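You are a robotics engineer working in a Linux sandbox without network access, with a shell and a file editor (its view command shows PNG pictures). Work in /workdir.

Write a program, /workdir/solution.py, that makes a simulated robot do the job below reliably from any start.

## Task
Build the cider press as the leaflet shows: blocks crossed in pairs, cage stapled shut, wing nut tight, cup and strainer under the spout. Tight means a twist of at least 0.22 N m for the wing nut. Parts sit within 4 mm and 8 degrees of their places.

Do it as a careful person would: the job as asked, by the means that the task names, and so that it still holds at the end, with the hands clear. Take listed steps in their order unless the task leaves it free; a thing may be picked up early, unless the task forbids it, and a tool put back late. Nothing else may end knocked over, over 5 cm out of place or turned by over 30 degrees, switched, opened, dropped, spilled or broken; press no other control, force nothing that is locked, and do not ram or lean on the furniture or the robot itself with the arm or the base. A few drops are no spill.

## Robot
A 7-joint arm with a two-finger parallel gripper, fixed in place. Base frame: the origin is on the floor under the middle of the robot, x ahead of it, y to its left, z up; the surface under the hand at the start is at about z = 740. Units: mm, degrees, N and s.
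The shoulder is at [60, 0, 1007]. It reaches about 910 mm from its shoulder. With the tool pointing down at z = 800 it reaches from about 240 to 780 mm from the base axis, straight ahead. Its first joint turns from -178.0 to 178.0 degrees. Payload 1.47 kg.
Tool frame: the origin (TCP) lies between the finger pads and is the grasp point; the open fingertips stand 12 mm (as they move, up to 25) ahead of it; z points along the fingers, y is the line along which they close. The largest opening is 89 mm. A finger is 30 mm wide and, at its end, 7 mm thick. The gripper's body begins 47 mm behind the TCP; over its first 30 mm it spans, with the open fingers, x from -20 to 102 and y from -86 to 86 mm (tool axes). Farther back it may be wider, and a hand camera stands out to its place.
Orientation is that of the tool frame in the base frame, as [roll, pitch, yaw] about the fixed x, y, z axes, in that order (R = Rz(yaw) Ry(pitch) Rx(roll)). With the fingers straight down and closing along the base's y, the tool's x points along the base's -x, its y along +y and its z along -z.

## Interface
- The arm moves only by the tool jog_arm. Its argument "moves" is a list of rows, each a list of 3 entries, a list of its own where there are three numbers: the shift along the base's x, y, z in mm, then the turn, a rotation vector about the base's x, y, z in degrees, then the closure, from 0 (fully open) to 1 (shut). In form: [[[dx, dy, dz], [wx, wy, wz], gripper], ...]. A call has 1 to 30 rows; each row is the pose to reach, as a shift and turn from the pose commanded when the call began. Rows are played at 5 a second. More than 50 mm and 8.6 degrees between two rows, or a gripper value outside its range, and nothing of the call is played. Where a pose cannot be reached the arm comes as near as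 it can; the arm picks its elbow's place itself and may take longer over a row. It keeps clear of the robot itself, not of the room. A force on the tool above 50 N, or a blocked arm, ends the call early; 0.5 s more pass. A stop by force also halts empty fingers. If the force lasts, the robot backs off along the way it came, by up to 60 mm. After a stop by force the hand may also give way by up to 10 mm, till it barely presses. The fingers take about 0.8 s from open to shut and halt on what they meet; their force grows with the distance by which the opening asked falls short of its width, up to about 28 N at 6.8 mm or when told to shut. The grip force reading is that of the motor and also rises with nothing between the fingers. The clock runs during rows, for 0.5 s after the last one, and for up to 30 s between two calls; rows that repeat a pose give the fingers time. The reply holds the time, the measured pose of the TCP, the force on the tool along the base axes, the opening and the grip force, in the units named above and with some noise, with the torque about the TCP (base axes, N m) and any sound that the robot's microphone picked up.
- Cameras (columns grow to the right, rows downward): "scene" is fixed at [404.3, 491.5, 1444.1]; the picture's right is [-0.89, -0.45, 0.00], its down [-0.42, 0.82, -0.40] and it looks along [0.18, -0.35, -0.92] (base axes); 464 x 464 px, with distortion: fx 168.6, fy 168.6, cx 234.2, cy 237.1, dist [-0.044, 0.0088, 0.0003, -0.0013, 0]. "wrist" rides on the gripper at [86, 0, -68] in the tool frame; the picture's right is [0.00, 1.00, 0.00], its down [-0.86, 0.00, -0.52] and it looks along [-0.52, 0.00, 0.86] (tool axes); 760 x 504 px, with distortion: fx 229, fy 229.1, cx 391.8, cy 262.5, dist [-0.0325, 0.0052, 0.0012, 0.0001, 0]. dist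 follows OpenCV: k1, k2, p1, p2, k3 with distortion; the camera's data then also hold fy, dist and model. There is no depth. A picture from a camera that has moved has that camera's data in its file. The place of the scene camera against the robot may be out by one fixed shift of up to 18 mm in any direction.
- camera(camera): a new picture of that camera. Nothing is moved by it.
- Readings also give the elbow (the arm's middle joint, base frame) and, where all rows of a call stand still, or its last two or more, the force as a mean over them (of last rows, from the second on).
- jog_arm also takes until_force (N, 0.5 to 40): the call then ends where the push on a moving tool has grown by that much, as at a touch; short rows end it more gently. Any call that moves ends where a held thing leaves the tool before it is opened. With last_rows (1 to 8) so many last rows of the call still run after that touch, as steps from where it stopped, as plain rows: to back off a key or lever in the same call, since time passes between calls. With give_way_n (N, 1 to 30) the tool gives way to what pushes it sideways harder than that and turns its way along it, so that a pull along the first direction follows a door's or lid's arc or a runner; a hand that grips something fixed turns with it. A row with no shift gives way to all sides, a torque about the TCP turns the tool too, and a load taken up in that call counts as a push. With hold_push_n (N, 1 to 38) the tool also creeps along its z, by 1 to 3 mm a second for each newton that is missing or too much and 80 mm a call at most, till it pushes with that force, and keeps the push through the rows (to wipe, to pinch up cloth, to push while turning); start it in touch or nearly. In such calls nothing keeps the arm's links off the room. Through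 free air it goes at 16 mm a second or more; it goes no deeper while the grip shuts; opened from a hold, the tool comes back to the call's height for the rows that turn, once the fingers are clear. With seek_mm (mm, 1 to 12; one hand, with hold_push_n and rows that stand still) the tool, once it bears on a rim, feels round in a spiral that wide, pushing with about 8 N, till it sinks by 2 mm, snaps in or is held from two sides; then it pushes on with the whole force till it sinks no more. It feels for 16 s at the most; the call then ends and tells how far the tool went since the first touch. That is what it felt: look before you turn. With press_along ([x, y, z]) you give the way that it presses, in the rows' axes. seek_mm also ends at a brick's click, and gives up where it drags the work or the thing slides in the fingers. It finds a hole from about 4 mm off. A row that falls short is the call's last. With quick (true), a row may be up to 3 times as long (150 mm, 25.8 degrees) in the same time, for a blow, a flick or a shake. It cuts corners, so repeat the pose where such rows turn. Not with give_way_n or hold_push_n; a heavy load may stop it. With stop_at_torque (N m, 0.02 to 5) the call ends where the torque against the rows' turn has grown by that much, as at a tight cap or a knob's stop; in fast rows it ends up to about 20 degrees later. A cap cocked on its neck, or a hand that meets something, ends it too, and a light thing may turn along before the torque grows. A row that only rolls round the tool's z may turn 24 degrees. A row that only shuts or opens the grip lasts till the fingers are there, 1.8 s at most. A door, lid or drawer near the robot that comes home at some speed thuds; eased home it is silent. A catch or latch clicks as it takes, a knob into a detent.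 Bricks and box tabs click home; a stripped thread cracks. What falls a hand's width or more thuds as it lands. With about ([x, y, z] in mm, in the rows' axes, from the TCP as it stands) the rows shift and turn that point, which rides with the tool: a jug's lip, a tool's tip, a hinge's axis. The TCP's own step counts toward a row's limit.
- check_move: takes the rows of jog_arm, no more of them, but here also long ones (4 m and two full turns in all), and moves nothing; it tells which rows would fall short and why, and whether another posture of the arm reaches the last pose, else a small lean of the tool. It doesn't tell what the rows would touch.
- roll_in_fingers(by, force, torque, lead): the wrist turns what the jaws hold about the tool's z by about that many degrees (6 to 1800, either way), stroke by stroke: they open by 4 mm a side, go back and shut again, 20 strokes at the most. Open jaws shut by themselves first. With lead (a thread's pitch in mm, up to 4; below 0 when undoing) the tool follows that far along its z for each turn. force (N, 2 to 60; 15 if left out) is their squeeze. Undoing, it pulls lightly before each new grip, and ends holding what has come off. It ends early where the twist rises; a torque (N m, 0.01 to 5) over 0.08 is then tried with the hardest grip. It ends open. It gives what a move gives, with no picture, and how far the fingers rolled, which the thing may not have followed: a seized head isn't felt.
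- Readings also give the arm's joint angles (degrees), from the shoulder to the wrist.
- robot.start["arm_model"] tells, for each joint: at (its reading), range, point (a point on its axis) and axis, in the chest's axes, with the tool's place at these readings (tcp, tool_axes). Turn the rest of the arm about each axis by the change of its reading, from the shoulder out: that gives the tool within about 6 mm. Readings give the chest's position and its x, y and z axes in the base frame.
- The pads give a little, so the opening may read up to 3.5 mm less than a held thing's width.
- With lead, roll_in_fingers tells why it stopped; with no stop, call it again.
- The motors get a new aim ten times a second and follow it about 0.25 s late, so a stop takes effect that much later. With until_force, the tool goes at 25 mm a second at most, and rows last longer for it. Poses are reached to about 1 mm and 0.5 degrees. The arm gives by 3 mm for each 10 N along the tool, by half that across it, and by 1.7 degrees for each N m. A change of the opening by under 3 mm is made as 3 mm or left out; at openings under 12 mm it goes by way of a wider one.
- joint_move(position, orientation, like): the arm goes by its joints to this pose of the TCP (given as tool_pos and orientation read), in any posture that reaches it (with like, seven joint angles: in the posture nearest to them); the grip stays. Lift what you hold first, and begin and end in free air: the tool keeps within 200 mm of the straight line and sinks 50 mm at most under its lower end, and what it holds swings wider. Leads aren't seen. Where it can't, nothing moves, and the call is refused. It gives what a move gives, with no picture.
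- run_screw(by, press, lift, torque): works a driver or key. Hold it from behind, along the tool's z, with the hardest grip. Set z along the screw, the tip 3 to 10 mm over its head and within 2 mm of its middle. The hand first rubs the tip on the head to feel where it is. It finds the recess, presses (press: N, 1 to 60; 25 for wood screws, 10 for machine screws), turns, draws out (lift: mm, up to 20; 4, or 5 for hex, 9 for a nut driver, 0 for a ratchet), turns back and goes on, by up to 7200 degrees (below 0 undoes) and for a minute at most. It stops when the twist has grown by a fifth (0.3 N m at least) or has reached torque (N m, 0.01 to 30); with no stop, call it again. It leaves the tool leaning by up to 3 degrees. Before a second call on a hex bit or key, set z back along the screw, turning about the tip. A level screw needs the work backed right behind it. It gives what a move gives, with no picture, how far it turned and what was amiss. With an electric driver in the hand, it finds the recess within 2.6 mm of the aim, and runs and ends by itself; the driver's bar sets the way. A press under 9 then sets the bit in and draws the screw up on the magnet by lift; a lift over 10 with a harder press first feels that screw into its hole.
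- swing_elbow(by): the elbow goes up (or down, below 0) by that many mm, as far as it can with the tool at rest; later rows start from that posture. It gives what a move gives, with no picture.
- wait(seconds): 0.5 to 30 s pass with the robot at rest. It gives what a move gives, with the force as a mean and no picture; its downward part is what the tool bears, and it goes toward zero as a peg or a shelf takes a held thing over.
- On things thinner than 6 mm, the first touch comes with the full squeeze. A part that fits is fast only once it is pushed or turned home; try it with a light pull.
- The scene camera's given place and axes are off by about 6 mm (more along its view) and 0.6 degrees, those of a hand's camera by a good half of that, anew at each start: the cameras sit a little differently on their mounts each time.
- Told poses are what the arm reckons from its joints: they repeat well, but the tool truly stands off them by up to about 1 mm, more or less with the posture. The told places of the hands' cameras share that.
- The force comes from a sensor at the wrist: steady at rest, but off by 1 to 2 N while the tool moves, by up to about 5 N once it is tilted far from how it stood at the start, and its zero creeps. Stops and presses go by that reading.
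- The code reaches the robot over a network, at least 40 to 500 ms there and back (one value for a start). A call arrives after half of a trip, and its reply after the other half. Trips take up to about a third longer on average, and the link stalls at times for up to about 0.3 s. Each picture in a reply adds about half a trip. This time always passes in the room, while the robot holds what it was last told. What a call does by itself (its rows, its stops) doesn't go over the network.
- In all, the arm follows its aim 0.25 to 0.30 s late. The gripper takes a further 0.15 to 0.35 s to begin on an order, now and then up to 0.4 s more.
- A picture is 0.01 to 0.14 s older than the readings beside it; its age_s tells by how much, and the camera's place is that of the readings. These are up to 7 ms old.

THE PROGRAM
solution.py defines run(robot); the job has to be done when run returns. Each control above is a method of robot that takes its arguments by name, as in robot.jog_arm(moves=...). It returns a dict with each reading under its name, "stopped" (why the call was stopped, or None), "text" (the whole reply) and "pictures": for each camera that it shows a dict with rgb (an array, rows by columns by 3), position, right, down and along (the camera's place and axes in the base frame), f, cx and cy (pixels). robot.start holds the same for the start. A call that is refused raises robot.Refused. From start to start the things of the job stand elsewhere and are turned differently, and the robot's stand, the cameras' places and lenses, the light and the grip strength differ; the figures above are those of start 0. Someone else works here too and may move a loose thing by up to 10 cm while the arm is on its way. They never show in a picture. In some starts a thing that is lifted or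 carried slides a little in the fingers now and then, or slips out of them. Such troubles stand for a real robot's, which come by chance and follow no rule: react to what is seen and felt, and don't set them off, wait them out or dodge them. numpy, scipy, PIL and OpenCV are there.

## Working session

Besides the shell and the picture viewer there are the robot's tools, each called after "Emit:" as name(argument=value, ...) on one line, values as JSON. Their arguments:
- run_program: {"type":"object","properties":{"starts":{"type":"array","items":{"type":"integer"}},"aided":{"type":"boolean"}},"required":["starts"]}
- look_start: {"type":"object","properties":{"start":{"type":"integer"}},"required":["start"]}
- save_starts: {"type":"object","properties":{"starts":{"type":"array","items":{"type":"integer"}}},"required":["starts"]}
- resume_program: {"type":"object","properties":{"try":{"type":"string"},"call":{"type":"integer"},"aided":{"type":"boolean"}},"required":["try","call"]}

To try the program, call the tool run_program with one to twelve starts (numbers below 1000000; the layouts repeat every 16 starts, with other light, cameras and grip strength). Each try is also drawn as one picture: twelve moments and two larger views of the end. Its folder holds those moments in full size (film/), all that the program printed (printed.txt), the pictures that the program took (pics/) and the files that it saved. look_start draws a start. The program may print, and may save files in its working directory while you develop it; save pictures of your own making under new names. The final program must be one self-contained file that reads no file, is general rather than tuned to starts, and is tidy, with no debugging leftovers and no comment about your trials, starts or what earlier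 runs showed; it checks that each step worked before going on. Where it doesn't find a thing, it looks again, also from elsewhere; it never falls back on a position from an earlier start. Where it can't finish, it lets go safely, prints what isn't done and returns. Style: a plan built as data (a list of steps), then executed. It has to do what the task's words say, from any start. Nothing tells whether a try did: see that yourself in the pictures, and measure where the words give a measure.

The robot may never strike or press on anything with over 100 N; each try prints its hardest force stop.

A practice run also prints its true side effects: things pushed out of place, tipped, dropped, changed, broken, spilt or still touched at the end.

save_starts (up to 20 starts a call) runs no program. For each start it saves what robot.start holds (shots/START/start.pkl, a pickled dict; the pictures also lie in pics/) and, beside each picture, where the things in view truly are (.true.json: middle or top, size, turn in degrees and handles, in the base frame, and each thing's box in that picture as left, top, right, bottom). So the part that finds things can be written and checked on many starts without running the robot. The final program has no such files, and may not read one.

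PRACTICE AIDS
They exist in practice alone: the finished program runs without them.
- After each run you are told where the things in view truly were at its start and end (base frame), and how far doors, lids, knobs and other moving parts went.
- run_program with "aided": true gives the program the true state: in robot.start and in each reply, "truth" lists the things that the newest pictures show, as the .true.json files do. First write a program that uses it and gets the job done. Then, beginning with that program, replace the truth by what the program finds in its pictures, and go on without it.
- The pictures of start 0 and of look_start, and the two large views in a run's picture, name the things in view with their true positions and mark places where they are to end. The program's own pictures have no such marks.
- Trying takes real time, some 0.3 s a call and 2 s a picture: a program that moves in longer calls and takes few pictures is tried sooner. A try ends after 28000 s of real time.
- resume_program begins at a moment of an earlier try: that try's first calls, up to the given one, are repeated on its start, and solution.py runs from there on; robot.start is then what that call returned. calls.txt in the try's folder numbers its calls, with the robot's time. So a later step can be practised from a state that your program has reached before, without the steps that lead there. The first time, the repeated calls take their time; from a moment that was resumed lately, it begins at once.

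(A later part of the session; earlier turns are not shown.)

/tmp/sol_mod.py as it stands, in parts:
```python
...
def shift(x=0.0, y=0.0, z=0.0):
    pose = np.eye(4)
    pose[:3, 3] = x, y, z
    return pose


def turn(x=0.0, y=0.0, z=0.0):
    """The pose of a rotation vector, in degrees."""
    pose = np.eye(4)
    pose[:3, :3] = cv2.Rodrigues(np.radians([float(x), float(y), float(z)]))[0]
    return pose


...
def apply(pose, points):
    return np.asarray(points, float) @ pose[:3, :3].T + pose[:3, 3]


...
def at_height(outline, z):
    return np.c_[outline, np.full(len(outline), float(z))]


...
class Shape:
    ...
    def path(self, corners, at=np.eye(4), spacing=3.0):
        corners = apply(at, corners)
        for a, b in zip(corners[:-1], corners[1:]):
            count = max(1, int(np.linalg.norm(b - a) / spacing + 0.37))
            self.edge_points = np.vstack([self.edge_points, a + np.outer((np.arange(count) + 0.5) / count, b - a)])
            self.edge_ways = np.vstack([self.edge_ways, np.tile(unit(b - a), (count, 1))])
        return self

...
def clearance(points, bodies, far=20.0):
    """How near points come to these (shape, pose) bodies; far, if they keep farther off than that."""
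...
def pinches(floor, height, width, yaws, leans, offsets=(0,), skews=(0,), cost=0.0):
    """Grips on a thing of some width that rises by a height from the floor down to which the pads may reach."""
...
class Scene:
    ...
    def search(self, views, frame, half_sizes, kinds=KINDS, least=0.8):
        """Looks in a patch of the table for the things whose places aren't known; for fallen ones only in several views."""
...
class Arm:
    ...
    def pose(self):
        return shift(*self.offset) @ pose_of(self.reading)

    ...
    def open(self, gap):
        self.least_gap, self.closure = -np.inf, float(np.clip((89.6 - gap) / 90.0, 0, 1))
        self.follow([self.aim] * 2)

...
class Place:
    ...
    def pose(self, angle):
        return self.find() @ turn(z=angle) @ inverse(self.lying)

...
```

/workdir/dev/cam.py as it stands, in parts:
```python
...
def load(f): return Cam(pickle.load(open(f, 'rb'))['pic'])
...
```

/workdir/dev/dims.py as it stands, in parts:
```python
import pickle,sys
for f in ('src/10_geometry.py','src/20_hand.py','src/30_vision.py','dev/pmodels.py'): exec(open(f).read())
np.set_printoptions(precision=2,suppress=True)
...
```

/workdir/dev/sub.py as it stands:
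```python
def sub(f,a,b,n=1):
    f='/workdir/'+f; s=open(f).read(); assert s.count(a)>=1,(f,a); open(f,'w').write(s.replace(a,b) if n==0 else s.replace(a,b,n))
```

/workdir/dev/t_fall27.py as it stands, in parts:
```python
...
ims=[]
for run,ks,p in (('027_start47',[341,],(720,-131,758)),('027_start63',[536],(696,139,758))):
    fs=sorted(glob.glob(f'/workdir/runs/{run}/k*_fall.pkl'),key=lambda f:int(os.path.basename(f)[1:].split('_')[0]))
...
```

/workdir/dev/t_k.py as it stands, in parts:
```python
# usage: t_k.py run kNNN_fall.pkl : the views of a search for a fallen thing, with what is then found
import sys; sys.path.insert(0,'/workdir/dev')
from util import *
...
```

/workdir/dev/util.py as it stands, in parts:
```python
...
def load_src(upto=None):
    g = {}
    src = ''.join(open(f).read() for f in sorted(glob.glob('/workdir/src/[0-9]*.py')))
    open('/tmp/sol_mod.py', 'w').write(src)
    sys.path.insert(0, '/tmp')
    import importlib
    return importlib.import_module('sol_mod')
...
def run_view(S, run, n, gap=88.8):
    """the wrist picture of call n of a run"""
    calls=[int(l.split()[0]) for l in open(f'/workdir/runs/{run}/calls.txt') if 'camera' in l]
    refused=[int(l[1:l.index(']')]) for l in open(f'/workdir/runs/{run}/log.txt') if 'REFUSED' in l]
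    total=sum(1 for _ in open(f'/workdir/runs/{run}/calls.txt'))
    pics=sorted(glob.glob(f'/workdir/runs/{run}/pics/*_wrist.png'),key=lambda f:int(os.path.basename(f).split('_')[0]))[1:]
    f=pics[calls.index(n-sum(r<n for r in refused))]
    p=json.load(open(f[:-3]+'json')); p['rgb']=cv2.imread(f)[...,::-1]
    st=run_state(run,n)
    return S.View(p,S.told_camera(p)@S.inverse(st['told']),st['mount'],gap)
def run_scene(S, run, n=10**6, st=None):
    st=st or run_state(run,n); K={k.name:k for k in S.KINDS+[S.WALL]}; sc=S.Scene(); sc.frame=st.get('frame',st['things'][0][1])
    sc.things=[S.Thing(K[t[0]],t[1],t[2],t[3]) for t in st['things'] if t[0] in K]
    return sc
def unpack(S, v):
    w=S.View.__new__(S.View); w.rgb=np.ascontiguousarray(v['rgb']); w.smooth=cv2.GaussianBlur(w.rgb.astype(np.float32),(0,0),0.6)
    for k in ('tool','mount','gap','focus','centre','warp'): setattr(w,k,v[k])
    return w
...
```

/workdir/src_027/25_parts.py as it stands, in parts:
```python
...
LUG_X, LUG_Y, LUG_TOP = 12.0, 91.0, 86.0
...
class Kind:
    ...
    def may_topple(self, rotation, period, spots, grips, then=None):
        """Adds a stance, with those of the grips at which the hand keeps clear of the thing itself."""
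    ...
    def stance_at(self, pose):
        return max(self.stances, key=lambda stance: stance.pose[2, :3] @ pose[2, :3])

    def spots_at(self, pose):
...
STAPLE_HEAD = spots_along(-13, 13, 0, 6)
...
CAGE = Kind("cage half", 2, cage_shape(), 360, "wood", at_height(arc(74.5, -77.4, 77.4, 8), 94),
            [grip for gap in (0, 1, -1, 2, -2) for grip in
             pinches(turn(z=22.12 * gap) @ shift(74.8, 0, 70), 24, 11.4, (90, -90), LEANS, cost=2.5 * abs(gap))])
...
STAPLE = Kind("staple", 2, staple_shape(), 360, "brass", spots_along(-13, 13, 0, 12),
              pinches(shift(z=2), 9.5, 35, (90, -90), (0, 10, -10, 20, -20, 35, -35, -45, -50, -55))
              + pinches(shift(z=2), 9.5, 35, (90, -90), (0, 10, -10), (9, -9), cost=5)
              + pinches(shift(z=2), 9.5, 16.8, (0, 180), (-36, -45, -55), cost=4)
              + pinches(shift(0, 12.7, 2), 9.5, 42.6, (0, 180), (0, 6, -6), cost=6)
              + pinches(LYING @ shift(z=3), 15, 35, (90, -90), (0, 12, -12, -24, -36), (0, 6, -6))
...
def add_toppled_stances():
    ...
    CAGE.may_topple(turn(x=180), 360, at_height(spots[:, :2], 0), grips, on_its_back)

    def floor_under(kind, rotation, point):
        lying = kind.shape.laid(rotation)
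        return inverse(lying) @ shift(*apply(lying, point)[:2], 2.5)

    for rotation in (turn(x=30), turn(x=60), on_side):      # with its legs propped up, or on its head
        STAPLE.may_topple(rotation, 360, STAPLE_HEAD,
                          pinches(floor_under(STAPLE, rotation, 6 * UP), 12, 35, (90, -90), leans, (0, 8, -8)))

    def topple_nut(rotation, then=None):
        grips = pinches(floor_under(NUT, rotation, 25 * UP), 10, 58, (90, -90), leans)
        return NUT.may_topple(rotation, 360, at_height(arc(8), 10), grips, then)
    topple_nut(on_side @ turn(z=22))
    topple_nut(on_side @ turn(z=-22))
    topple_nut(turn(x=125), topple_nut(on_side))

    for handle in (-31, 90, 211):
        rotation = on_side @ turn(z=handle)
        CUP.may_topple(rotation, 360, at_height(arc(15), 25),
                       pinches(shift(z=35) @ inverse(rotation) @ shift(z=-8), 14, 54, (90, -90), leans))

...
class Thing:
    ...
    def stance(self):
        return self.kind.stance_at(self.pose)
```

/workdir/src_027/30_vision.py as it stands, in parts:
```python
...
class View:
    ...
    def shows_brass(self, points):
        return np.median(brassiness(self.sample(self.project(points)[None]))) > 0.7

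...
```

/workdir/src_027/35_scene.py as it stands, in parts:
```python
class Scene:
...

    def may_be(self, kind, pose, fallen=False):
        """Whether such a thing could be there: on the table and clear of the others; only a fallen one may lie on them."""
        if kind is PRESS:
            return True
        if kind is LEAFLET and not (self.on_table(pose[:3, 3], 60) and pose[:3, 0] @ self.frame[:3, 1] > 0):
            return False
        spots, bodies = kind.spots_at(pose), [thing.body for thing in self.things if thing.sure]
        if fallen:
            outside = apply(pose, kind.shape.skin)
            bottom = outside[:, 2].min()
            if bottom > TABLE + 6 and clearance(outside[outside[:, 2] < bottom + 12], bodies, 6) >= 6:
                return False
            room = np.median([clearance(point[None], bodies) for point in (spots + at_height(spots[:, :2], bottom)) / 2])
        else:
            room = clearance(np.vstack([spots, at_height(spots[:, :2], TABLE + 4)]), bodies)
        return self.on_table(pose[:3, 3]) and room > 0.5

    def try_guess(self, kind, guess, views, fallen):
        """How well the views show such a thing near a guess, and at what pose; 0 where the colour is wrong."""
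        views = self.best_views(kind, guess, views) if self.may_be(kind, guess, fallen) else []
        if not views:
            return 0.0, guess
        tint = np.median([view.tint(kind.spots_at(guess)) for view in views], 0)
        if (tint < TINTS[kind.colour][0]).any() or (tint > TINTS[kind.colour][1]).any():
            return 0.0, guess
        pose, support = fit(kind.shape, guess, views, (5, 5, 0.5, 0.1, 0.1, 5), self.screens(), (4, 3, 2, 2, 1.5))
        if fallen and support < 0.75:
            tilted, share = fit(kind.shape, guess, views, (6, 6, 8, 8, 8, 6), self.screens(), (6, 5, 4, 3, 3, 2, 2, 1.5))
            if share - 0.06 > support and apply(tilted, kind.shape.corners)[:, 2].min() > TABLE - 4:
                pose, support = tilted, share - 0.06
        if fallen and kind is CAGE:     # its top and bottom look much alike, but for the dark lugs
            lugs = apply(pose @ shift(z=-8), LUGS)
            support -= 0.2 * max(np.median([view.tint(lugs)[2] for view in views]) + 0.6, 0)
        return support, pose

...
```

View /workdir/view/a.png

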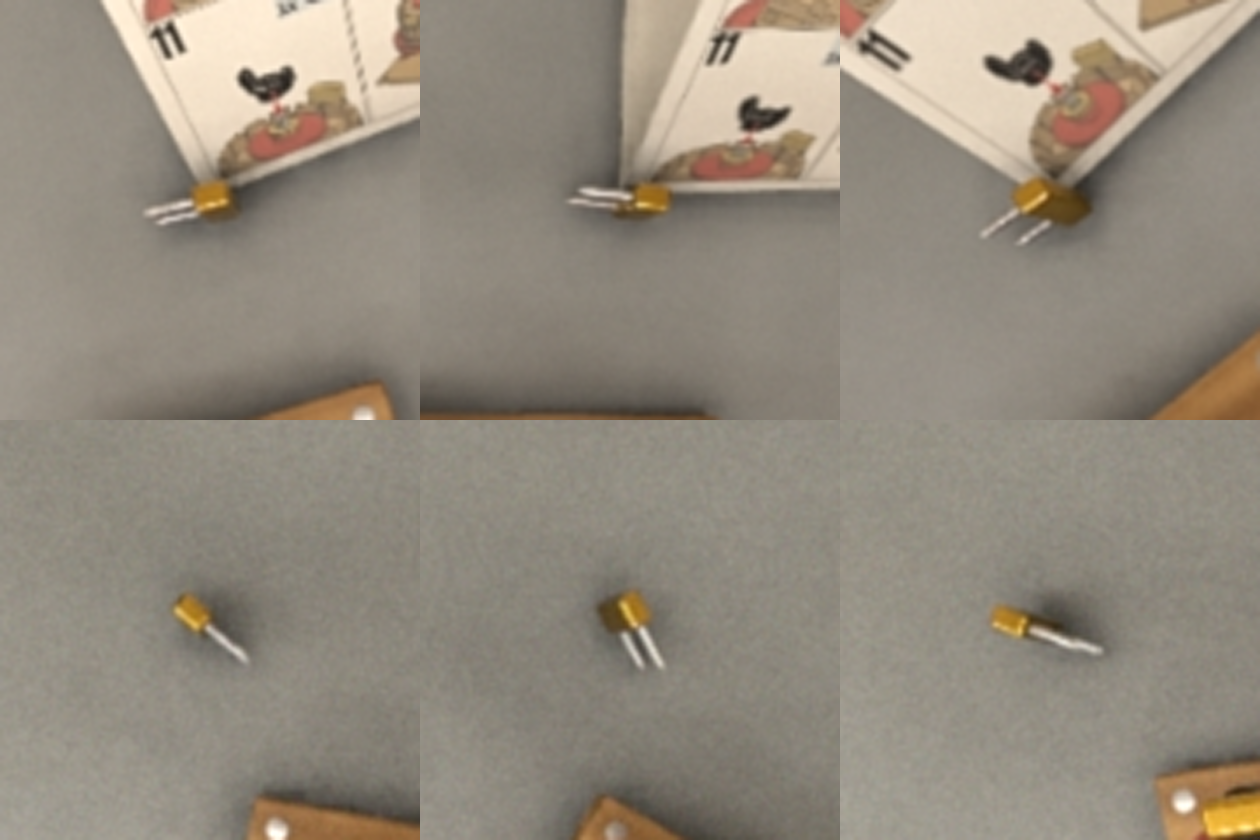

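```bash
cd /workdir; cat src/50_plan.py; cat src/20_hand.py
```

```text
# ------------------------------------------------------------ planning moves

SAFE_HEIGHT = TABLE + SPINDLE_TOP + 65      # what swings across the table keeps above this
SHOVE = 75.0                                # how far a thing is pushed at a time
CARRY_HEIGHT = TABLE + 42                   # a load is carried no higher than this, where nothing stands in its way


@dataclass(eq=False)
class Place:
    """Where a thing is to go.

    supports: the things that fix the place; find: gives its pose from theirs.
    period: the turn about the vertical that leaves the thing as good as before.
    approach: offsets, in the place's axes, by which the thing comes in.
    drop: how far above the place it is let go; slack: how far short of that a touch may stop it.
    """
    supports: list
    find: object
    period: float
    approach: tuple = ((0, 0, STANDOFF),)
    drop: float = 0.0
    slack: float = 6.0
    lying: np.ndarray = field(default_factory=shift)
    most_lean: float = 90.0

    @classmethod
    def on_table(cls, spot, period, lying, drop):
        return cls([], lambda: spot, period, drop=drop, slack=np.inf, lying=inverse(lying))

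    def pose(self, angle):
        return self.find() @ turn(z=angle) @ inverse(self.lying)

    def offsets(self):
        return tuple(self.find()[:3, :3] @ offset for offset in self.approach)

    def way_out(self):
        return tuple(offset + self.drop * UP for offset in self.offsets()) if self.supports else ()

    def way(self, angle, grip):
        """The tool's poses by which it brings a thing here, last the one in which it lets go."""
        contact = moved(self.pose(angle) @ grip.pose, self.drop * UP)
        return along_fingers(contact) if grip.axial and not self.supports else way_to(contact, self.offsets())


@dataclass(eq=False)
class Visit:
    """The tool's way down to a thing or a place, its climb from there to a safe height, and the posture up there."""
    way: list
    angle: float = 0.0
    cost: float = np.inf
    climb: list = None
    posture: np.ndarray = None


@dataclass(eq=False)
class Transfer:
    grip: Grip
    take: Visit
    put: Visit
    place: Place

    @property
    def cost(self):
        return self.grip.cost + self.take.cost + self.put.cost


def angles_of(period):
    return np.arange(0.0, 360.0, period or 30.0)


def way_to(contact, offsets):
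    return [moved(contact, offset) for offset in offsets] + [contact]


def along_fingers(contact):
    return way_to(contact, [-1.5 * STANDOFF * contact[:3, 2]])


def empty_handed(way):
    """A way without its shifts along the closing line, so that open jaws keep clear of what lies between them."""
    contact, closing = way[-1], way[-1][:3, 1]
    offsets = [pose[:3, 3] - contact[:3, 3] for pose in way[:-1]]
    return way_to(contact, [offset - closing * (offset @ closing) for offset in offsets])


def ways_to_grip(pose, grip, way_out):
    """The tool comes by the way out of a tight place; else straight down or, if it leans far, along its fingers."""
    contact = spun(pose @ grip.pose, grip.skew, apply(pose, grip.point))
    if grip.axial:
        return [along_fingers(contact)]
    if way_out or contact[2, 2] < -0.85:
        return [way_to(contact, way_out or [STANDOFF * UP])]
    return [way_to(contact, [STANDOFF * UP]), along_fingers(contact)]


def penalty(room, least, ample):
    return np.inf if room < least else 4 * (max(ample - room, 0) / (ample - least)) ** 2


def first_few(grips, least, cost, limit, count=5):
    """The first few grips, by their least cost, whose whole cost is under a limit."""
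    grips = [grip for grip in sorted(grips, key=least) if least(grip) < limit]
    return list(islice((grip for grip in grips if grip.cost + cost(grip) < min(limit, least(grip) + 6)), count))


class Relief:
    """The heights that points have to keep to pass over things, with the wider a berth the less sure their places."""
    CELL, COUNT = 8.0, 400

    def __init__(self, things):
        self.heights = np.full((self.COUNT, self.COUNT), CARRY_HEIGHT, np.float32)
        for thing in things:
            points, tops = apply(thing.pose, thing.kind.shape.skin), np.zeros_like(self.heights)
            np.maximum.at(tops, self.cells(points), points[:, 2] + 20)
            berth = 3 if thing.built else 5 if thing.sure else 13
            disc = cv2.getStructuringElement(cv2.MORPH_ELLIPSE, (2 * berth + 1,) * 2)
            self.heights = np.maximum(self.heights, cv2.dilate(tops, disc))

    def cells(self, points):
        return tuple(np.clip((points[:, :2] / self.CELL + self.COUNT / 2).astype(int), 0, self.COUNT - 1).T)

    def lift(self, points):
        """How far these points have to be raised together."""
        return (self.heights[self.cells(points)] - points[:, 2]).max()


class Planner:
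    """Chooses grips and ways that the arm can follow without touching anything."""

    def __init__(self, joints, scene, fixed_camera):
        self.joints, self.scene, self.fixed_camera = joints, scene, np.array(fixed_camera, float)
        self.pedestal = Shape().drum(80, -300, 90), shift(*joints.shoulder)

    # ways

    def hand_cost(self, pose, gap, bodies):
        pads, rest = (apply(pose, points) for points in hand_skin(gap))
        if pads[:, 2].min() < TABLE + 1:
            return np.inf
        return max(penalty(min(clearance(rest, bodies, 12), rest[:, 2].min() - TABLE), 3, 12),
                   penalty(clearance(pads, bodies, 4), 1, 4))

    def arm_cost(self, postures, bodies, swaying=False):
        links = self.joints.links(postures, swaying).reshape(-1, 3)
        return (self.joints.strain(postures).max() + penalty(clearance(links, bodies, 90), 55, 90)
                + penalty(np.linalg.norm(links - self.fixed_camera, axis=1).min(), 115, 170))

    def allows(self, poses, near, gap, bodies, swaying=False):
        """Whether the arm, in postures near these, can take its hand through these poses."""
        postures, reached = self.joints.solve(poses, np.broadcast_to(near, (len(poses), 7)))
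        return (reached.all() and self.arm_cost(postures, bodies, swaying) < np.inf
                and all(self.hand_cost(pose, gap, bodies) < np.inf for pose in poses))

    def climbs(self, near, hang):
        """Ways from a pose up to a safe height: straight up for a part of it, then drawn in toward the shoulder."""
        wrist, rise = near[:3, 3] - WRIST * near[:3, 2] - self.joints.shoulder, SAFE_HEIGHT + hang - near[2, 3]
        out, reach, rise = unit(wrist * (1, 1, 0)), np.linalg.norm(wrist[:2]), max(rise, 0) * UP
        radii = sorted({np.clip(reach, *span) for span in ((240, 540), (310, 450), (310, 360))}, reverse=True)
        if reach > 600:     # hardly farther in than keeps the arm's stretch the same
            radii.append(np.sqrt(wrist @ wrist - (wrist + rise)[2] ** 2) - 20)
        for radius in radii:
            for share in (0.25, 0.0, 0.6) if radius != reach else (0.0,):
                yield [near, moved(near, share * rise), moved(near, rise + out * (radius - reach))]

    def complete(self, visit, posture, thing, grip, gap):
        """Gives a visit its start on high and its whole cost; the cost is infinite where it can't be made."""
        bodies = self.scene.bodies(thing) + [self.pedestal]
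        load = apply(inverse(grip.pose), thing.kind.shape.corners) if thing else np.zeros((1, 3))
        contact, near, low = visit.way[-1], visit.way[0], 0.0
        visit.cost = np.inf
        for pose in [near, *steps_to(near, visit.way[1], 20, 90), *visit.way[2:]][::-1]:
            low = max(low, self.hand_cost(pose, gap, bodies))
            if low == np.inf:
                return visit
        for climb in self.climbs(near, max(25.0, contact[2, 3] - apply(contact, load)[:, 2].min())):
            poses = [pose for leg in zip(climb, climb[1:]) for pose in steps_to(*leg, 45, 90)]
            postures, reached = self.joints.solve([contact, near, *poses], [posture] * (len(poses) + 2))
            total, high = low + self.arm_cost(postures, bodies) if reached.all() else np.inf, 0.0
            for pose in poses[:-1]:
                if total + high < visit.cost:
                    high = max(high, self.hand_cost(pose, gap, bodies) - low,
                               penalty(clearance(apply(pose, load), bodies, 15), 3, 15))
            if total + high < visit.cost:
                visit.cost, visit.climb, visit.posture = total + high, climb[1:], postures[-1]
            if visit.cost < low + self.joints.strain(posture[None])[0] + 1:
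                break
        return visit

    def way_up(self, pose, posture, thing, grip):
        """The climb to a safe height from a pose in the open."""
        visit = self.complete(Visit([pose, pose]), posture, thing, grip, grip.width)
        return visit.climb or [moved(pose, max(SAFE_HEIGHT + 70 - pose[2, 3], 0) * UP)]

    def track(self, ends, bulge):
        """Poses a stride apart between two postures, by the joints but bent away from the shoulder, and rough postures."""
        postures = np.linspace(*ends, 300)
        if ends[:, 5].prod() < 0:       # the wrist passes its straight posture in the arm's own plane, or it would turn over
            postures[:, 4] *= np.clip(2 * (postures[:, 5:6] / ends[:, 5]).max(1) - 1, 0, 1)
        poses = self.joints.forward(postures)[0]
        outward = unit(poses[:, :2, 3] - self.joints.shoulder[:2])
        poses[:, :2, 3] += bulge * outward * np.sin(np.linspace(0, np.pi, len(poses)))[:, None]
        lengths = np.linalg.norm(np.diff(poses[:, :2, 3], axis=0), axis=1)
        angles = Rotation.from_matrix(poses[1:, :3, :3] @ poses[:-1, :3, :3].transpose(0, 2, 1)).magnitude()
        strides = np.cumsum(np.maximum(lengths / 22, np.degrees(angles) / 5.5)).astype(int)
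        chosen = [0, *np.nonzero(np.diff(strides))[0] + 1, -1]
        return poses[chosen], postures[chosen]

    def lift_track(self, poses, postures, needs, bodies):
        """Raises a track in place, by gentle slopes, to the heights that it needs and till the arm's links pass too."""
        slopes = 30 * np.maximum(np.abs(np.arange(len(poses)) - np.arange(len(poses))[:, None]) - 1, 0)
        for _ in range(8):
            poses[:, 2, 3] = (needs - slopes).max(1)
            postures[:], reached = self.joints.solve(poses, postures)
            close = np.array([clearance(links, bodies, 70) < 70 for links in self.joints.links(postures, True)])
            if not (close.any() and reached.all()):
                break
            needs[close] = poses[close, 2, 3] + 25

    def route(self, start, posture, visit, thing, grip):
        """Poses that carry a load low and over the table, up to one straight above a visit's way; none if there are none."""
        end, best, least = visit.way[0], [], np.inf
        ends = self.joints.solve([start, end], [posture, visit.posture])[0]
        bodies, load = self.scene.bodies(thing) + [self.pedestal], apply(inverse(grip.pose), thing.kind.shape.skin)
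        relief = Relief(other for other in self.scene.things if other is not thing and other.kind is not WALL)
        points = np.vstack([load, *hand_skin(grip.width)])

        def risk(heights):
            middles = poses[:, :3, 3] + poses[:, :3, :3] @ load.mean(0)
            return np.sum(heights - TABLE + 300 * ~self.scene.on_table(middles, 40))

        for bulge in (0, -60, 60, -130, 130, 220):
            poses, postures = self.track(ends, bulge)
            needs = poses[:, 2, 3] + [relief.lift(apply(pose, points)) for pose in poses]
            needs[[0, -1]] = np.maximum(needs[[0, -1]], (start[2, 3], end[2, 3]))
            if risk(needs) < least:
                self.lift_track(poses, postures, needs, bodies)
                rise, fall = steps_to(start, poses[0], 20, 90), steps_to(poses[-1], end, 20, 90)[:-1]
                whole = [*rise, *poses[1:], *fall, *visit.way]
                near = np.pad(postures, ((len(rise) - 1, len(fall) + len(visit.way)), (0, 0)), "edge")
                if (risk(poses[:, 2, 3]) < least and self.allows(whole, near, grip.width, bodies, swaying=True)
                        and all(clearance(apply(pose, load), bodies, 2) >= 2 for pose in rise + fall)):
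                    best, least = [*rise, *poses[1:]], risk(poses[:, 2, 3])
        return best

    # grips

    def offers(self, grips, angles, ways_of):
        """For each grip the visits whose last pose the arm reaches, with their postures, the easiest first."""
        ways = [(grip, angle, way) for grip in grips for angle in angles for way in ways_of(grip, angle)]
        offers = {grip: [] for grip in grips}
        if ways:
            postures, reached = self.joints.solve([way[-1] for _, _, way in ways])
            strains = self.joints.strain(postures)
            for index in np.argsort(strains, kind="stable"):
                grip, angle, way = ways[index]
                if reached[index]:
                    offers[grip].append((Visit(way, angle, strains[index]), postures[index]))
        return offers

    def best_visit(self, offers, thing, grip, gap):
        best = Visit([])
        for visit, posture in offers:
            if visit.cost + 0.3 < best.cost:
                best = min(best, self.complete(visit, posture, thing, grip, gap), key=lambda visit: visit.cost)
        return best

    def takes(self, thing, pose, grips, way_out=()):
        """A function that gives a grip's best visit to a thing, and the least that each grip's may cost."""
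        stance = thing.kind.stance_at(pose)
        offers = self.offers(grips, angles_of(stance.period), lambda grip, angle: ways_to_grip(
            pose @ inverse(stance.pose) @ turn(z=angle) @ stance.pose, grip, way_out))
        return (lru_cache(None)(lambda grip: self.best_visit(offers[grip], thing, grip, grip.opening)),
                {grip: found[0][0].cost if found else np.inf for grip, found in offers.items()})

    def puts(self, thing, place, grips):
        """The same for visits to a place."""
        offers = self.offers(grips, angles_of(place.period), lambda grip, angle: [place.way(angle, grip)])
        for found in offers.values():
            if found and -found[0][0].way[-1][2, 2] < np.cos(np.radians(place.most_lean)):
                found.clear()
        return (lru_cache(None)(lambda grip: self.best_visit(offers[grip], thing, grip, grip.release)),
                {grip: found[0][0].cost if found else np.inf for grip, found in offers.items()})

    @staticmethod
    def cheapest(takes, puts, place, limit=np.inf):
        """The cheapest transfer by one grip, or None if there is none under the limit."""
        (take, take_least), (put, put_least), best = takes, puts, None
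        least = {grip: grip.cost + take_least[grip] + put_least[grip] for grip in take_least if grip in put_least}
        for grip in sorted(least, key=least.get):
            if least[grip] >= limit:
                break
            if grip.cost + take_least[grip] + put(grip).cost < limit:
                transfer = Transfer(grip, take(grip), put(grip), place)
                if transfer.cost < limit:
                    best, limit = transfer, transfer.cost
        return best

    def free_spots(self, thing):
        """The roomiest spots within easy reach, amid the things on the table."""
        bodies, shape = self.scene.bodies(thing), thing.kind.shape
        spots = np.vstack([arc(radius, count=73) for radius in (380, 450, 520, 590)]) + self.joints.shoulder[:2]
        spots = at_height(spots, TABLE)
        spots = spots[self.scene.on_table(spots, 110)]
        room = np.array([clearance(spot + np.outer((5, 50, 100), UP), bodies, 160) for spot in spots])
        merit = room - np.linalg.norm(spots - thing.pose[:3, 3], axis=1) / 10
        chosen = []
        for index in np.argsort(-merit):
            if room[index] > np.linalg.norm(shape.half[:2]) + 15 and all(
                    np.linalg.norm(spots[index] - spot) > 90 for spot in chosen):
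                chosen.append(spots[index])
        return [shift(*spot) for spot in chosen[:4]]

    def free_places(self, thing):
        """Places on the table for a thing as it stands or, if it has toppled, in its next stance."""
        stance = thing.stance
        return [Place.on_table(spot, 0, (stance.then or stance).pose, stance.drop) for spot in self.free_spots(thing)]

    def leads_on(self, thing, place, goal):
        """Whether a thing that is left in a place can be brought from there to its goal."""
        grips = thing.kind.grips
        return bool(self.cheapest(self.takes(thing, place.pose(0), grips, place.way_out()),
                                  self.puts(thing, goal, grips), goal))

    def transfer(self, thing, places):
        """The next transfer that brings a thing toward one of these places: straight there, or to a better spot."""
        stance = thing.stance
        grips = [grip for grip in stance.grips if grip not in thing.failed]
        straight = [grip for grip in stance.grips if not grip.skew]
        takes = self.takes(thing, thing.pose, grips, thing.way_out)
        puts = {place: self.puts(thing, place, straight) for place in places}

        def onward(takes, limit):
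            found = (self.cheapest(takes, puts[place], place, limit) for place in places)
            return min(filter(None, found), key=lambda transfer: transfer.cost, default=None)

        best = onward(takes, np.inf)
        limit = best.cost - 7 if best else np.inf
        first_grips = first_few(grips, lambda grip: grip.cost + takes[1][grip], lambda grip: takes[0](grip).cost, limit)
        from_above = [grip for grip in straight if (stance.pose @ grip.pose)[2, 2] < -0.5]
        last_grips = [grip for put, least in puts.values() for grip in
                      first_few(from_above, lambda grip: grip.cost + least[grip], lambda grip: put(grip).cost, limit)]
        for spot in self.free_spots(thing) if first_grips and last_grips else []:
            for angle in np.arange(0, stance.period or 1, 30):
                place = Place.on_table(spot @ turn(z=angle), stance.period, stance.pose, stance.drop)
                second = onward(self.takes(thing, place.pose(0), list(dict.fromkeys(last_grips))), limit)
                first = second and self.cheapest(takes, self.puts(thing, place, first_grips), place, limit - second.cost)
                if first:
                    best, limit = first, first.cost + second.cost
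        return best

    def set_down(self, thing, grip):
        """A transfer of what is in the hand to a free spot: level if that can be, else as it hangs from an upright tool."""
        hanging = thing.kind.shape.laid(tool_down(0) @ inverse(grip.pose))
        fall = max(1.0, tip_of(grip.width) + 3 - (hanging @ grip.pose)[2, 3])
        for (lying, drop), spot in product(((thing.kind.stances[0].pose, 0), (hanging, fall)), self.free_spots(thing)):
            place = Place.on_table(spot, 0, lying, drop)
            visit = self.puts(thing, place, [grip])[0](grip)
            if visit.cost < np.inf:
                return Transfer(grip, visit, visit, place)
        return None

    # shoves

    def free_pushes(self, thing):
        """The shifts by which a thing can slide over the table, those that lead to most room in easy reach first."""
        bodies, outside = self.scene.bodies(thing) + [self.pedestal], apply(thing.pose, thing.kind.shape.skin) + UP
        if thing.way_out or outside[:, 2].min() > TABLE + BOARD + 5:
            return []
        least = min(clearance(outside, bodies), 3) - 2

        def merit(push):
            reaches = np.linalg.norm((thing.middle + np.outer((1, 2, 3), push) - self.joints.shoulder)[:, :2], axis=1)
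            return sum(clearance(outside + times * push, bodies, 90) for times in (1, 2, 3)) - sum(abs(reaches - 480)) / 4

        return [push for push in sorted(at_height(arc(SHOVE)[1:], 0), key=merit, reverse=True)
                if self.scene.on_table(thing.middle + push, 60)
                and all(clearance(outside + share * push, bodies) > least for share in np.linspace(0, 1, 7))]

    def shove(self, thing):
        """A visit of the shut fingers to the side of a thing, and the shift by which they then push it; or None."""
        bodies, hand = self.scene.bodies(thing) + [self.pedestal], np.vstack(hand_skin(0))
        bottom, top = np.percentile(apply(thing.pose, thing.kind.shape.corners)[:, 2], (0, 100))
        heights = [bottom + np.clip((top - bottom) / 2, 3, 5)] + [TABLE + BOARD + 5] * int(top > TABLE + 2 * BOARD)
        for height, aside, push in product(heights, (0, 16, -16), self.free_pushes(thing)):
            floor = shift(*thing.middle[:2], height) @ turn(z=np.degrees(np.arctan2(push[1], push[0]))) @ shift(y=aside)
            grips = pinches(floor, 10, 0, (0, 90, 180, 270), (0, 20, -20, 40, -40))
            grips = [grip for grip in grips if grip.pose[:3, 2] @ unit(push) > -0.4]    # none that overhang and wedge it
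            for grip, posture, reached in zip(grips, *self.joints.solve([grip.pose for grip in grips])):
                starts = (moved(grip.pose, -back * unit(push)) for back in range(0, 400, 4))
                start = next(pose for pose in starts if clearance(apply(pose, hand), [thing.body], 7) >= 7)
                if reached and self.allows(steps_to(start, moved(start, push), 15, 90), posture, 0, bodies):
                    visit = self.complete(Visit(way_to(start, [STANDOFF * UP])), posture, None, grip, 0)
                    if visit.cost < 8:
                        return visit, push
        return None


# ------------------------------------------------------------------ the hand

OPEN = 88.8
WRIST = 247.0       # how far the wrist lies behind the TCP


def tool_down(yaw, lean=0.0):
    """Fingers down with the camera toward yaw; a lean tips the hand's back toward the camera's side."""
    return turn(z=yaw) @ turn(y=lean) @ turn(x=180)


def tip_of(gap):
    """How far the fingertips stand ahead of the TCP at an opening."""
    return np.sqrt(55.0 ** 2 - (gap / 2 - 9.0) ** 2) - 29.9


def hand_shape(gap):
    """Fingers, linkage and body at an opening, in the tool's frame."""
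    return _hand_shape(int(round(gap)))


@lru_cache(maxsize=None)
def _hand_shape(gap):
    half, tip, hand = gap / 2, tip_of(gap), Shape()
    for at in (np.eye(4), turn(z=180)):
        hand.box(-15.5, 15.5, half, half + 7, tip - 39, tip, at, edges=False)
        hand.box(-13, 13, half + 4, half + 12, tip - 44, tip - 11, at, edges=False)
        knuckle = [(half + 33, tip - 58), (half + 33, tip - 68), (half + 5, tip - 50)]
        for rest in ([(half + 5, tip - 36), (half + 17, tip - 38)], [(48, -97), (14, -76)]):
            hand.solid([(x, y, z) for x in (-13, 13) for y, z in knuckle + rest], at)
        hand.solid([(x, y, z) for x in (-8, 8) for y, z in ((-7, -5), (9, -5), (25, 42), (23, 52), (6, 62), (-7, 55))],
                   at @ shift(0, 35, -91) @ turn(x=-np.degrees(np.arcsin((half - 9) / 55))))
    return hand.solid([(x * a, y * b, z) for a in (-1, 1) for b in (-1, 1) for x, y, z in (
        (20, 40, -47), (15, 50, -49), (26, 44, -56), (20, 54, -60), (30, 30, -77), (22, 54, -90),
        (34, 20, -110), (38, 12, -150), (20, 47, -145))])


@lru_cache(maxsize=None)
def _hand_skin(gap):
    rear = Shape().box(-58, -30, -16, 16, -123, -85, edges=False)
    rear.solid([(x, y, z) for y in (-22, 22) for x, z in ((104, -56), (120, -84), (112, -102), (84, -106), (66, -78))])
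    rear.solid([(x, y, z) for y in (-10, 10) for x, z in ((76, -86), (86, -100), (30, -132), (30, -112))])
    rear.drum(39, -190, -150).box(-11, 11, -56, -30, -184, -162, edges=False)
    hulls = _hand_shape(gap).hulls
    pads, links = hulls[0:10:5], hulls[1:5] + hulls[6:]
    return (np.vstack([skin(hull, 5.0) for hull in pads]),
            np.vstack([skin(hull, 9.0) for hull in links + rear.hulls]))


def hand_skin(gap):
    """Points on the two pads, and on all the rest of the hand with its camera and boxes."""
    return _hand_skin(int(round(gap)))


@dataclass(eq=False)
class Grip:
    """A way to hold a thing: the tool's pose in the thing's frame, and the point between the pads.

    With a skew the jaws come on turned by that much, and line the thing up as they shut.
    For an axial grip they have to come and go along the fingers.
    """
    pose: np.ndarray
    point: np.ndarray
    width: float
    cost: float
    skew: float = 0.0
    axial: bool = False

    @property
    def opening(self):
        return min(OPEN, self.width + 22 + 0.9 * abs(self.skew))

    @property
    def release(self):
        return self.width + 9


def pinches(floor, height, width, yaws, leans, offsets=(0,), skews=(0,), cost=0.0):
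    """Grips on a thing of some width that rises by a height from the floor down to which the pads may reach."""
    pad = np.array([(x, 0, tip_of(width) - z) for x in np.linspace(-15, 15, 31) for z in range(38)])
    grips = []
    for yaw, lean, offset, skew in product(yaws, leans, offsets, skews):
        across, _, up = apply(tool_down(0, lean), pad).T
        at = floor @ turn(z=yaw) @ shift(offset)
        pose = at @ shift(-across[up < up.min() + height].mean(), 0, -up.min()) @ tool_down(0, lean)
        grips.append(Grip(pose, at[:3, 3], width, cost + (lean / 30) ** 2 + (offset / 30) ** 2 + abs(skew) / 8, skew))
    return grips
```

```bash
cd /workdir; cat > /tmp/e.py <<'E'
import sys; sys.path.insert(0,'/workdir/dev')
from sub import sub
sub('src/25_parts.py','''        return max(self.stances, key=lambda stance: stance.pose[2, :3] @ pose[2, :3])
''','''        """The stance that is nearest to a pose; the first, if none is near."""
        likeness = [stance.pose[2, :3] @ pose[2, :3] for stance in self.stances]
        return self.stances[np.argmax(likeness) if max(likeness) > 0.5 else 0]
''')
sub('src/25_parts.py','''(90, -90), leans, (0, 8, -8)))

''','''(90, -90), leans, (0, 8, -8)))
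    upper_leg = shift(LUG_X, 12.7, 0.5)                     # on an end of its head: taken by the head and a leg's tip
    STAPLE.may_topple(turn(y=-90), 360, STAPLE_HEAD, pinches(upper_leg, 8, 42.6, (180,), (-45, -50, -55))
                      + pinches(upper_leg, 8, 42.6, (0,), (35, 45)))

''')
sub('src/35_scene.py' if 'def may_be' in open('src/35_scene.py').read() else 'src/30_vision.py','''            room = np.median([clearance(point[None], bodies) for point in (spots + at_height(spots[:, :2], bottom)) / 2])
''','''            room = min(np.median([clearance(point[None], bodies) for point in points])
                       for points in (spots, (spots + at_height(spots[:, :2], bottom)) / 2))
''')
sub('src/35_scene.py','''        if fallen and kind is CAGE: ''','''        if kind is STAPLE and np.mean([view.shows_brass(apply(pose, STAPLE_HEAD)) for view in views]) < 0.6:
            return 0.0, guess
        if fallen and kind is CAGE: ''')
E
python3 /tmp/e.py; cat dev/t_k.py; cat dev/par.sh; ls runs/*/k*_fall.pkl | wc -l; df -h /workdir | tail -1
```

```text
# usage: t_k.py run kNNN_fall.pkl : the views of a search for a fallen thing, with what is then found
import sys; sys.path.insert(0,'/workdir/dev')
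from util import *
S=load_src(); np.set_printoptions(precision=1,suppress=True,linewidth=190)
d=pickle.load(open(f'/workdir/runs/{sys.argv[1]}/{sys.argv[2]}','rb')); views=[unpack(S,v) for v in d['views']]
sc=run_scene(S,None,st=d['state']); lost=[t for t in sc.things if not t.sure]
for t in lost:
    t.fallen=True; t.haunts=next((h for n,h in d['haunts'] if n==t.kind.name),())
print('lost',[(t.kind.name,t.middle) for t in lost])
_c=S.Scene.candidates
def cands(s,kind,lying,chart,least,fallen):
    for m,p in _c(s,kind,lying,chart,least,fallen):
        print('   cand %.2f'%m,kind.name,S.apply(p,kind.shape.middle),round(S.yaw_of(p)),'stance',kind.stances.index(kind.stance_at(p))); yield m,p
S.Scene.candidates=cands
sc.search(views,d['frame'],d['half'],list({t.kind for t in lost}))
print('found',[(t.kind.name,t.middle,t.sure) for t in lost])
ims=[]
for v in views[:4]:
    im=draw(S,v,[t.body for t in sc.things if t.kind is not S.WALL and t not in lost],1,(0,255,0))
    for t in lost:
        p,_=S.visible_edges(*t.body,v,[])
        for u in v.project(S.apply(t.pose,p)): cv2.circle(im,tuple(int(round(a)) for a in u),0,(0,0,255),-1)
    ims.append(im)
sheet(ims,2)
#!/bin/bash
export OMP_NUM_THREADS=1 OPENBLAS_NUM_THREADS=1
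(timeout 570 python3 $1 0 1 2 3 4 5 6 7 > /tmp/o1.txt 2>&1 & sleep 1; timeout 570 python3 $1 8 9 10 11 12 13 14 15 > /tmp/o2.txt 2>&1; wait); cat /tmp/o1.txt /tmp/o2.txt
239
/dev/vda        252G   14G   69G  17% /
```

```bash
cd /workdir; cat > dev/t_staplefalls.py <<'E'
# all searches for a fallen staple in the logged runs: what is found now, against what the run went on with
import sys; sys.path.insert(0,'/workdir/dev')
from util import *
S=load_src(); np.set_printoptions(precision=0,suppress=True,linewidth=190)
part=int(sys.argv[1]); num=lambda f:int(os.path.basename(f)[1:].split('_')[0])
jobs=[]
for run in sorted(glob.glob('/workdir/runs/02[1-7]_*'))+sorted(glob.glob('/workdir/runs/019_*')):
    fs=sorted(glob.glob(run+'/k*_fall.pkl'),key=num)
    if '027_start47' in run: fs=[f for f in fs if num(f) in (341,357,403,473,551,758,771,930,982,1011)]
    if '027_start63' in run: fs=[f for f in fs if num(f) in (363,380,488,536,552,598,953)]
    jobs+=fs[:12]
for f in jobs[part::2]:
    d=pickle.load(open(f,'rb'))
    if not any(n=='staple' for n,h in d.get('haunts',[])): continue
    views=[unpack(S,v) for v in d['views']]
    sc=run_scene(S,None,st=d['state']); lost=[t for t in sc.things if not t.sure and t.kind is S.STAPLE]
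    for t in lost: t.fallen=True; t.haunts=next((h for n,h in d['haunts'] if n==t.kind.name),())
    sc.search(views,d['frame'],d['half'],[S.STAPLE],0.8 if len(views)<4 else 0.68)
    old=[l.strip()[:70] for l in open(os.path.dirname(f)+'/log.txt') if l.startswith('[%d]'%num(f)) and 'found' in l]
    print(f[14:],len(views),[(t.middle,t.kind.stances.index(t.stance)) if t.sure else None for t in lost],'| was',old,flush=True)
E
export OMP_NUM_THREADS=1 OPENBLAS_NUM_THREADS=1; (timeout 570 python3 dev/t_staplefalls.py 0 > /tmp/o1.txt 2>&1 & sleep 2; timeout 570 python3 dev/t_staplefalls.py 1 > /tmp/o2.txt 2>&1; wait); cat /tmp/o1.txt /tmp/o2.txt | sort | sed 's/array//g'
```

```text
019_start32/k480_fall.pkl 3 [None] | was []
019_start32/k496_fall.pkl 8 [None] | was []
019_start34/k415_fall.pkl 3 [(([655.,  45., 746.]), 0)] | was ['[415]   found staple [655.1  44.9 746.2] stance 0 up [ 0.  0. 10.]']
021_start45/k363_fall.pkl 3 [(([538., 339., 746.]), 0)] | was ['[363]   found staple [538.1 339.  746.3] stance 0 up [-0.  0. 10.]']
021_start45/k409_fall.pkl 3 [(([498., 388., 746.]), 0)] | was ['[409]   found staple [498.4 388.  746.3] stance 0 up [ 0. -0. 10.]']
021_start45/k503_fall.pkl 3 [(([476., 422., 746.]), 0)] | was ['[503]   found staple [476.4 422.1 746.4] stance 0 up [ 0. -0. 10.]']
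021_start46/k414_fall.pkl 3 [(([ 422., -637.,  746.]), 0)] | was ['[414]   found staple [ 421.7 -637.1  746. ] stance 0 up [ 0.  0. 10.]']
021_start47/k408_fall.pkl 3 [(([676., 115., 746.]), 0)] | was ['[408]   found staple [676.1 114.6 746.1] stance 0 up [ 0.  0. 10.]']
021_start47/k456_fall.pkl 3 [(([ 730., -163.,  755.]), 1)] | was ['[456]   found staple [ 730.2 -161.3  751.9] stance 0 up [-0.6  0.6 10.']
021_start48/k393_fall.pkl 3 [(([339., 517., 746.]), 0)] | was ['[393]   found staple [338.6 517.5 746.2] stance 0 up [-0.  0. 10.]']
022_start47/k367_fall.pkl 3 [(([496., 266., 746.]), 0)] | was ['[367]   found staple [495.9 265.6 746.2] stance 0 up [-0.  0. 10.]']
022_start59/k417_fall.pkl 3 [None] | was []
022_start59/k433_fall.pkl 8 [(([321., 245., 746.]), 0)] | was ['[433]   found staple [321.  245.2 746. ] stance 0 up [ 0.  0. 10.]']
022_start59/k505_fall.pkl 3 [(([ 616., -142.,  746.]), 0)] | was ['[505]   found staple [ 615.7 -142.2  745.9] stance 0 up [-0. -0. 10.]']
022_start59/k526_fall.pkl 3 [(([679.,  67., 746.]), 0)] | was ['[526]   found staple [679.3  66.6 746.2] stance 0 up [-0.  0. 10.]']
022_start59/k564_fall.pkl 3 [(([565., 293., 746.]), 0)] | was ['[564]   found staple [564.7 293.1 746.1] stance 0 up [ 0.  0. 10.]']
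022_start59/k654_fall.pkl 3 [(([565., 335., 746.]), 0)] | was ['[654]   found staple [564.6 335.3 746. ] stance 0 up [-0. -0. 10.]']
022_start61/k402_fall.pkl 3 [(([589., 203., 746.]), 0)] | was ['[402]   found staple [588.8 203.4 746.1] stance 0 up [-0.  0. 10.]']
022_start63/k356_fall.pkl 3 [(([570., 296., 746.]), 0)] | was ['[356]   found staple [570.2 296.3 746.4] stance 0 up [-0.  0. 10.]']
027_start47/k1011_fall.pkl 8 [(([745., -77., 758.]), 4)] | was ["[1011] SETBACK in find_again : the staple isn't to be found"]
027_start47/k341_fall.pkl 3 [(([ 726., -121.,  758.]), 4)] | was []
027_start47/k357_fall.pkl 8 [(([ 727., -122.,  757.]), 4)] | was ["[357] SETBACK in find_again : the staple isn't to be found"]
027_start47/k403_fall.pkl 8 [(([ 726., -120.,  758.]), 4)] | was ['[403]   found staple [473.3 -70.2 885.6] stance 0 up [-0.  -1.1  9.9]']
027_start47/k473_fall.pkl 8 [(([ 727., -122.,  757.]), 4)] | was ['[473]   found staple [ 463.7 -484.7  760.1] stance 2 up [0.  8.7 5. ]']
027_start47/k551_fall.pkl 3 [(([528., 340., 746.]), 0)] | was ['[551]   found staple [527.7 339.6 746.1] stance 0 up [-0.  0. 10.]']
027_start47/k758_fall.pkl 8 [(([ 727., -121.,  757.]), 4)] | was ['[758]   found staple [ 719.3 -131.1  760.1] stance 2 up [-0.   8.7  5.']
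027_start47/k771_fall.pkl 3 [(([ 728., -148.,  758.]), 4)] | was ['[771]   found staple [486.  -56.9 945.3] stance 0 up [ 0.  0. 10.]']
027_start47/k930_fall.pkl 3 [(([ 727., -122.,  757.]), 4)] | was ['[930]   found staple [ 731.9 -129.7  759.5] stance 2 up [-0.8  9.3  3.']
027_start47/k982_fall.pkl 8 [(([745., -77., 757.]), 4)] | was ['[982]   found staple [ 463.9 -484.6  760.1] stance 2 up [-0.   8.7  5.']
027_start56/k411_fall.pkl 3 [(([ 462., -513.,  746.]), 0)] | was ['[411]   found staple [ 461.7 -512.8  746.2] stance 0 up [-0.  0. 10.]']
027_start63/k363_fall.pkl 3 [(([ 658., -117.,  748.]), 0)] | was ['[363]   found staple [ 657.6 -117.4  748.1] stance 0 up [0.1 1.8 9.8]']
027_start63/k380_fall.pkl 3 [(([669., -57., 746.]), 0)] | was ['[380]   found staple [668.9 -57.2 746.4] stance 0 up [-0.  0. 10.]']
027_start63/k488_fall.pkl 3 [(([ 664., -265.,  746.]), 0)] | was ['[488]   found staple [ 664.  -264.5  746.2] stance 0 up [ 0.  0. 10.]']
027_start63/k536_fall.pkl 3 [(([695., 138., 758.]), 4)] | was []
027_start63/k552_fall.pkl 8 [(([696., 139., 757.]), 4)] | was ["[552] SETBACK in find_again : the staple isn't to be found"]
027_start63/k598_fall.pkl 8 [(([695., 138., 758.]), 4)] | was ['[598]   found staple [475.  -69.9 884.5] stance 0 up [ 0.7 -0.  10. ]']
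027_start63/k953_fall.pkl 8 [(([697., 139., 758.]), 4)] | was ['[953]   found staple [ 458.  -484.1  754.4] stance 1 up [-0.   5.   8.']
027_start64/k500_fall.pkl 3 [(([ 538., -237.,  746.]), 0)] | was ['[500]   found staple [ 537.8 -236.9  745.9] stance 0 up [-0.  0. 10.]']
027_start71/k382_fall.pkl 3 [(([ 382., -446.,  746.]), 0)] | was ['[382]   found staple [ 381.8 -446.4  746.2] stance 0 up [-0.  0. 10.]']
```

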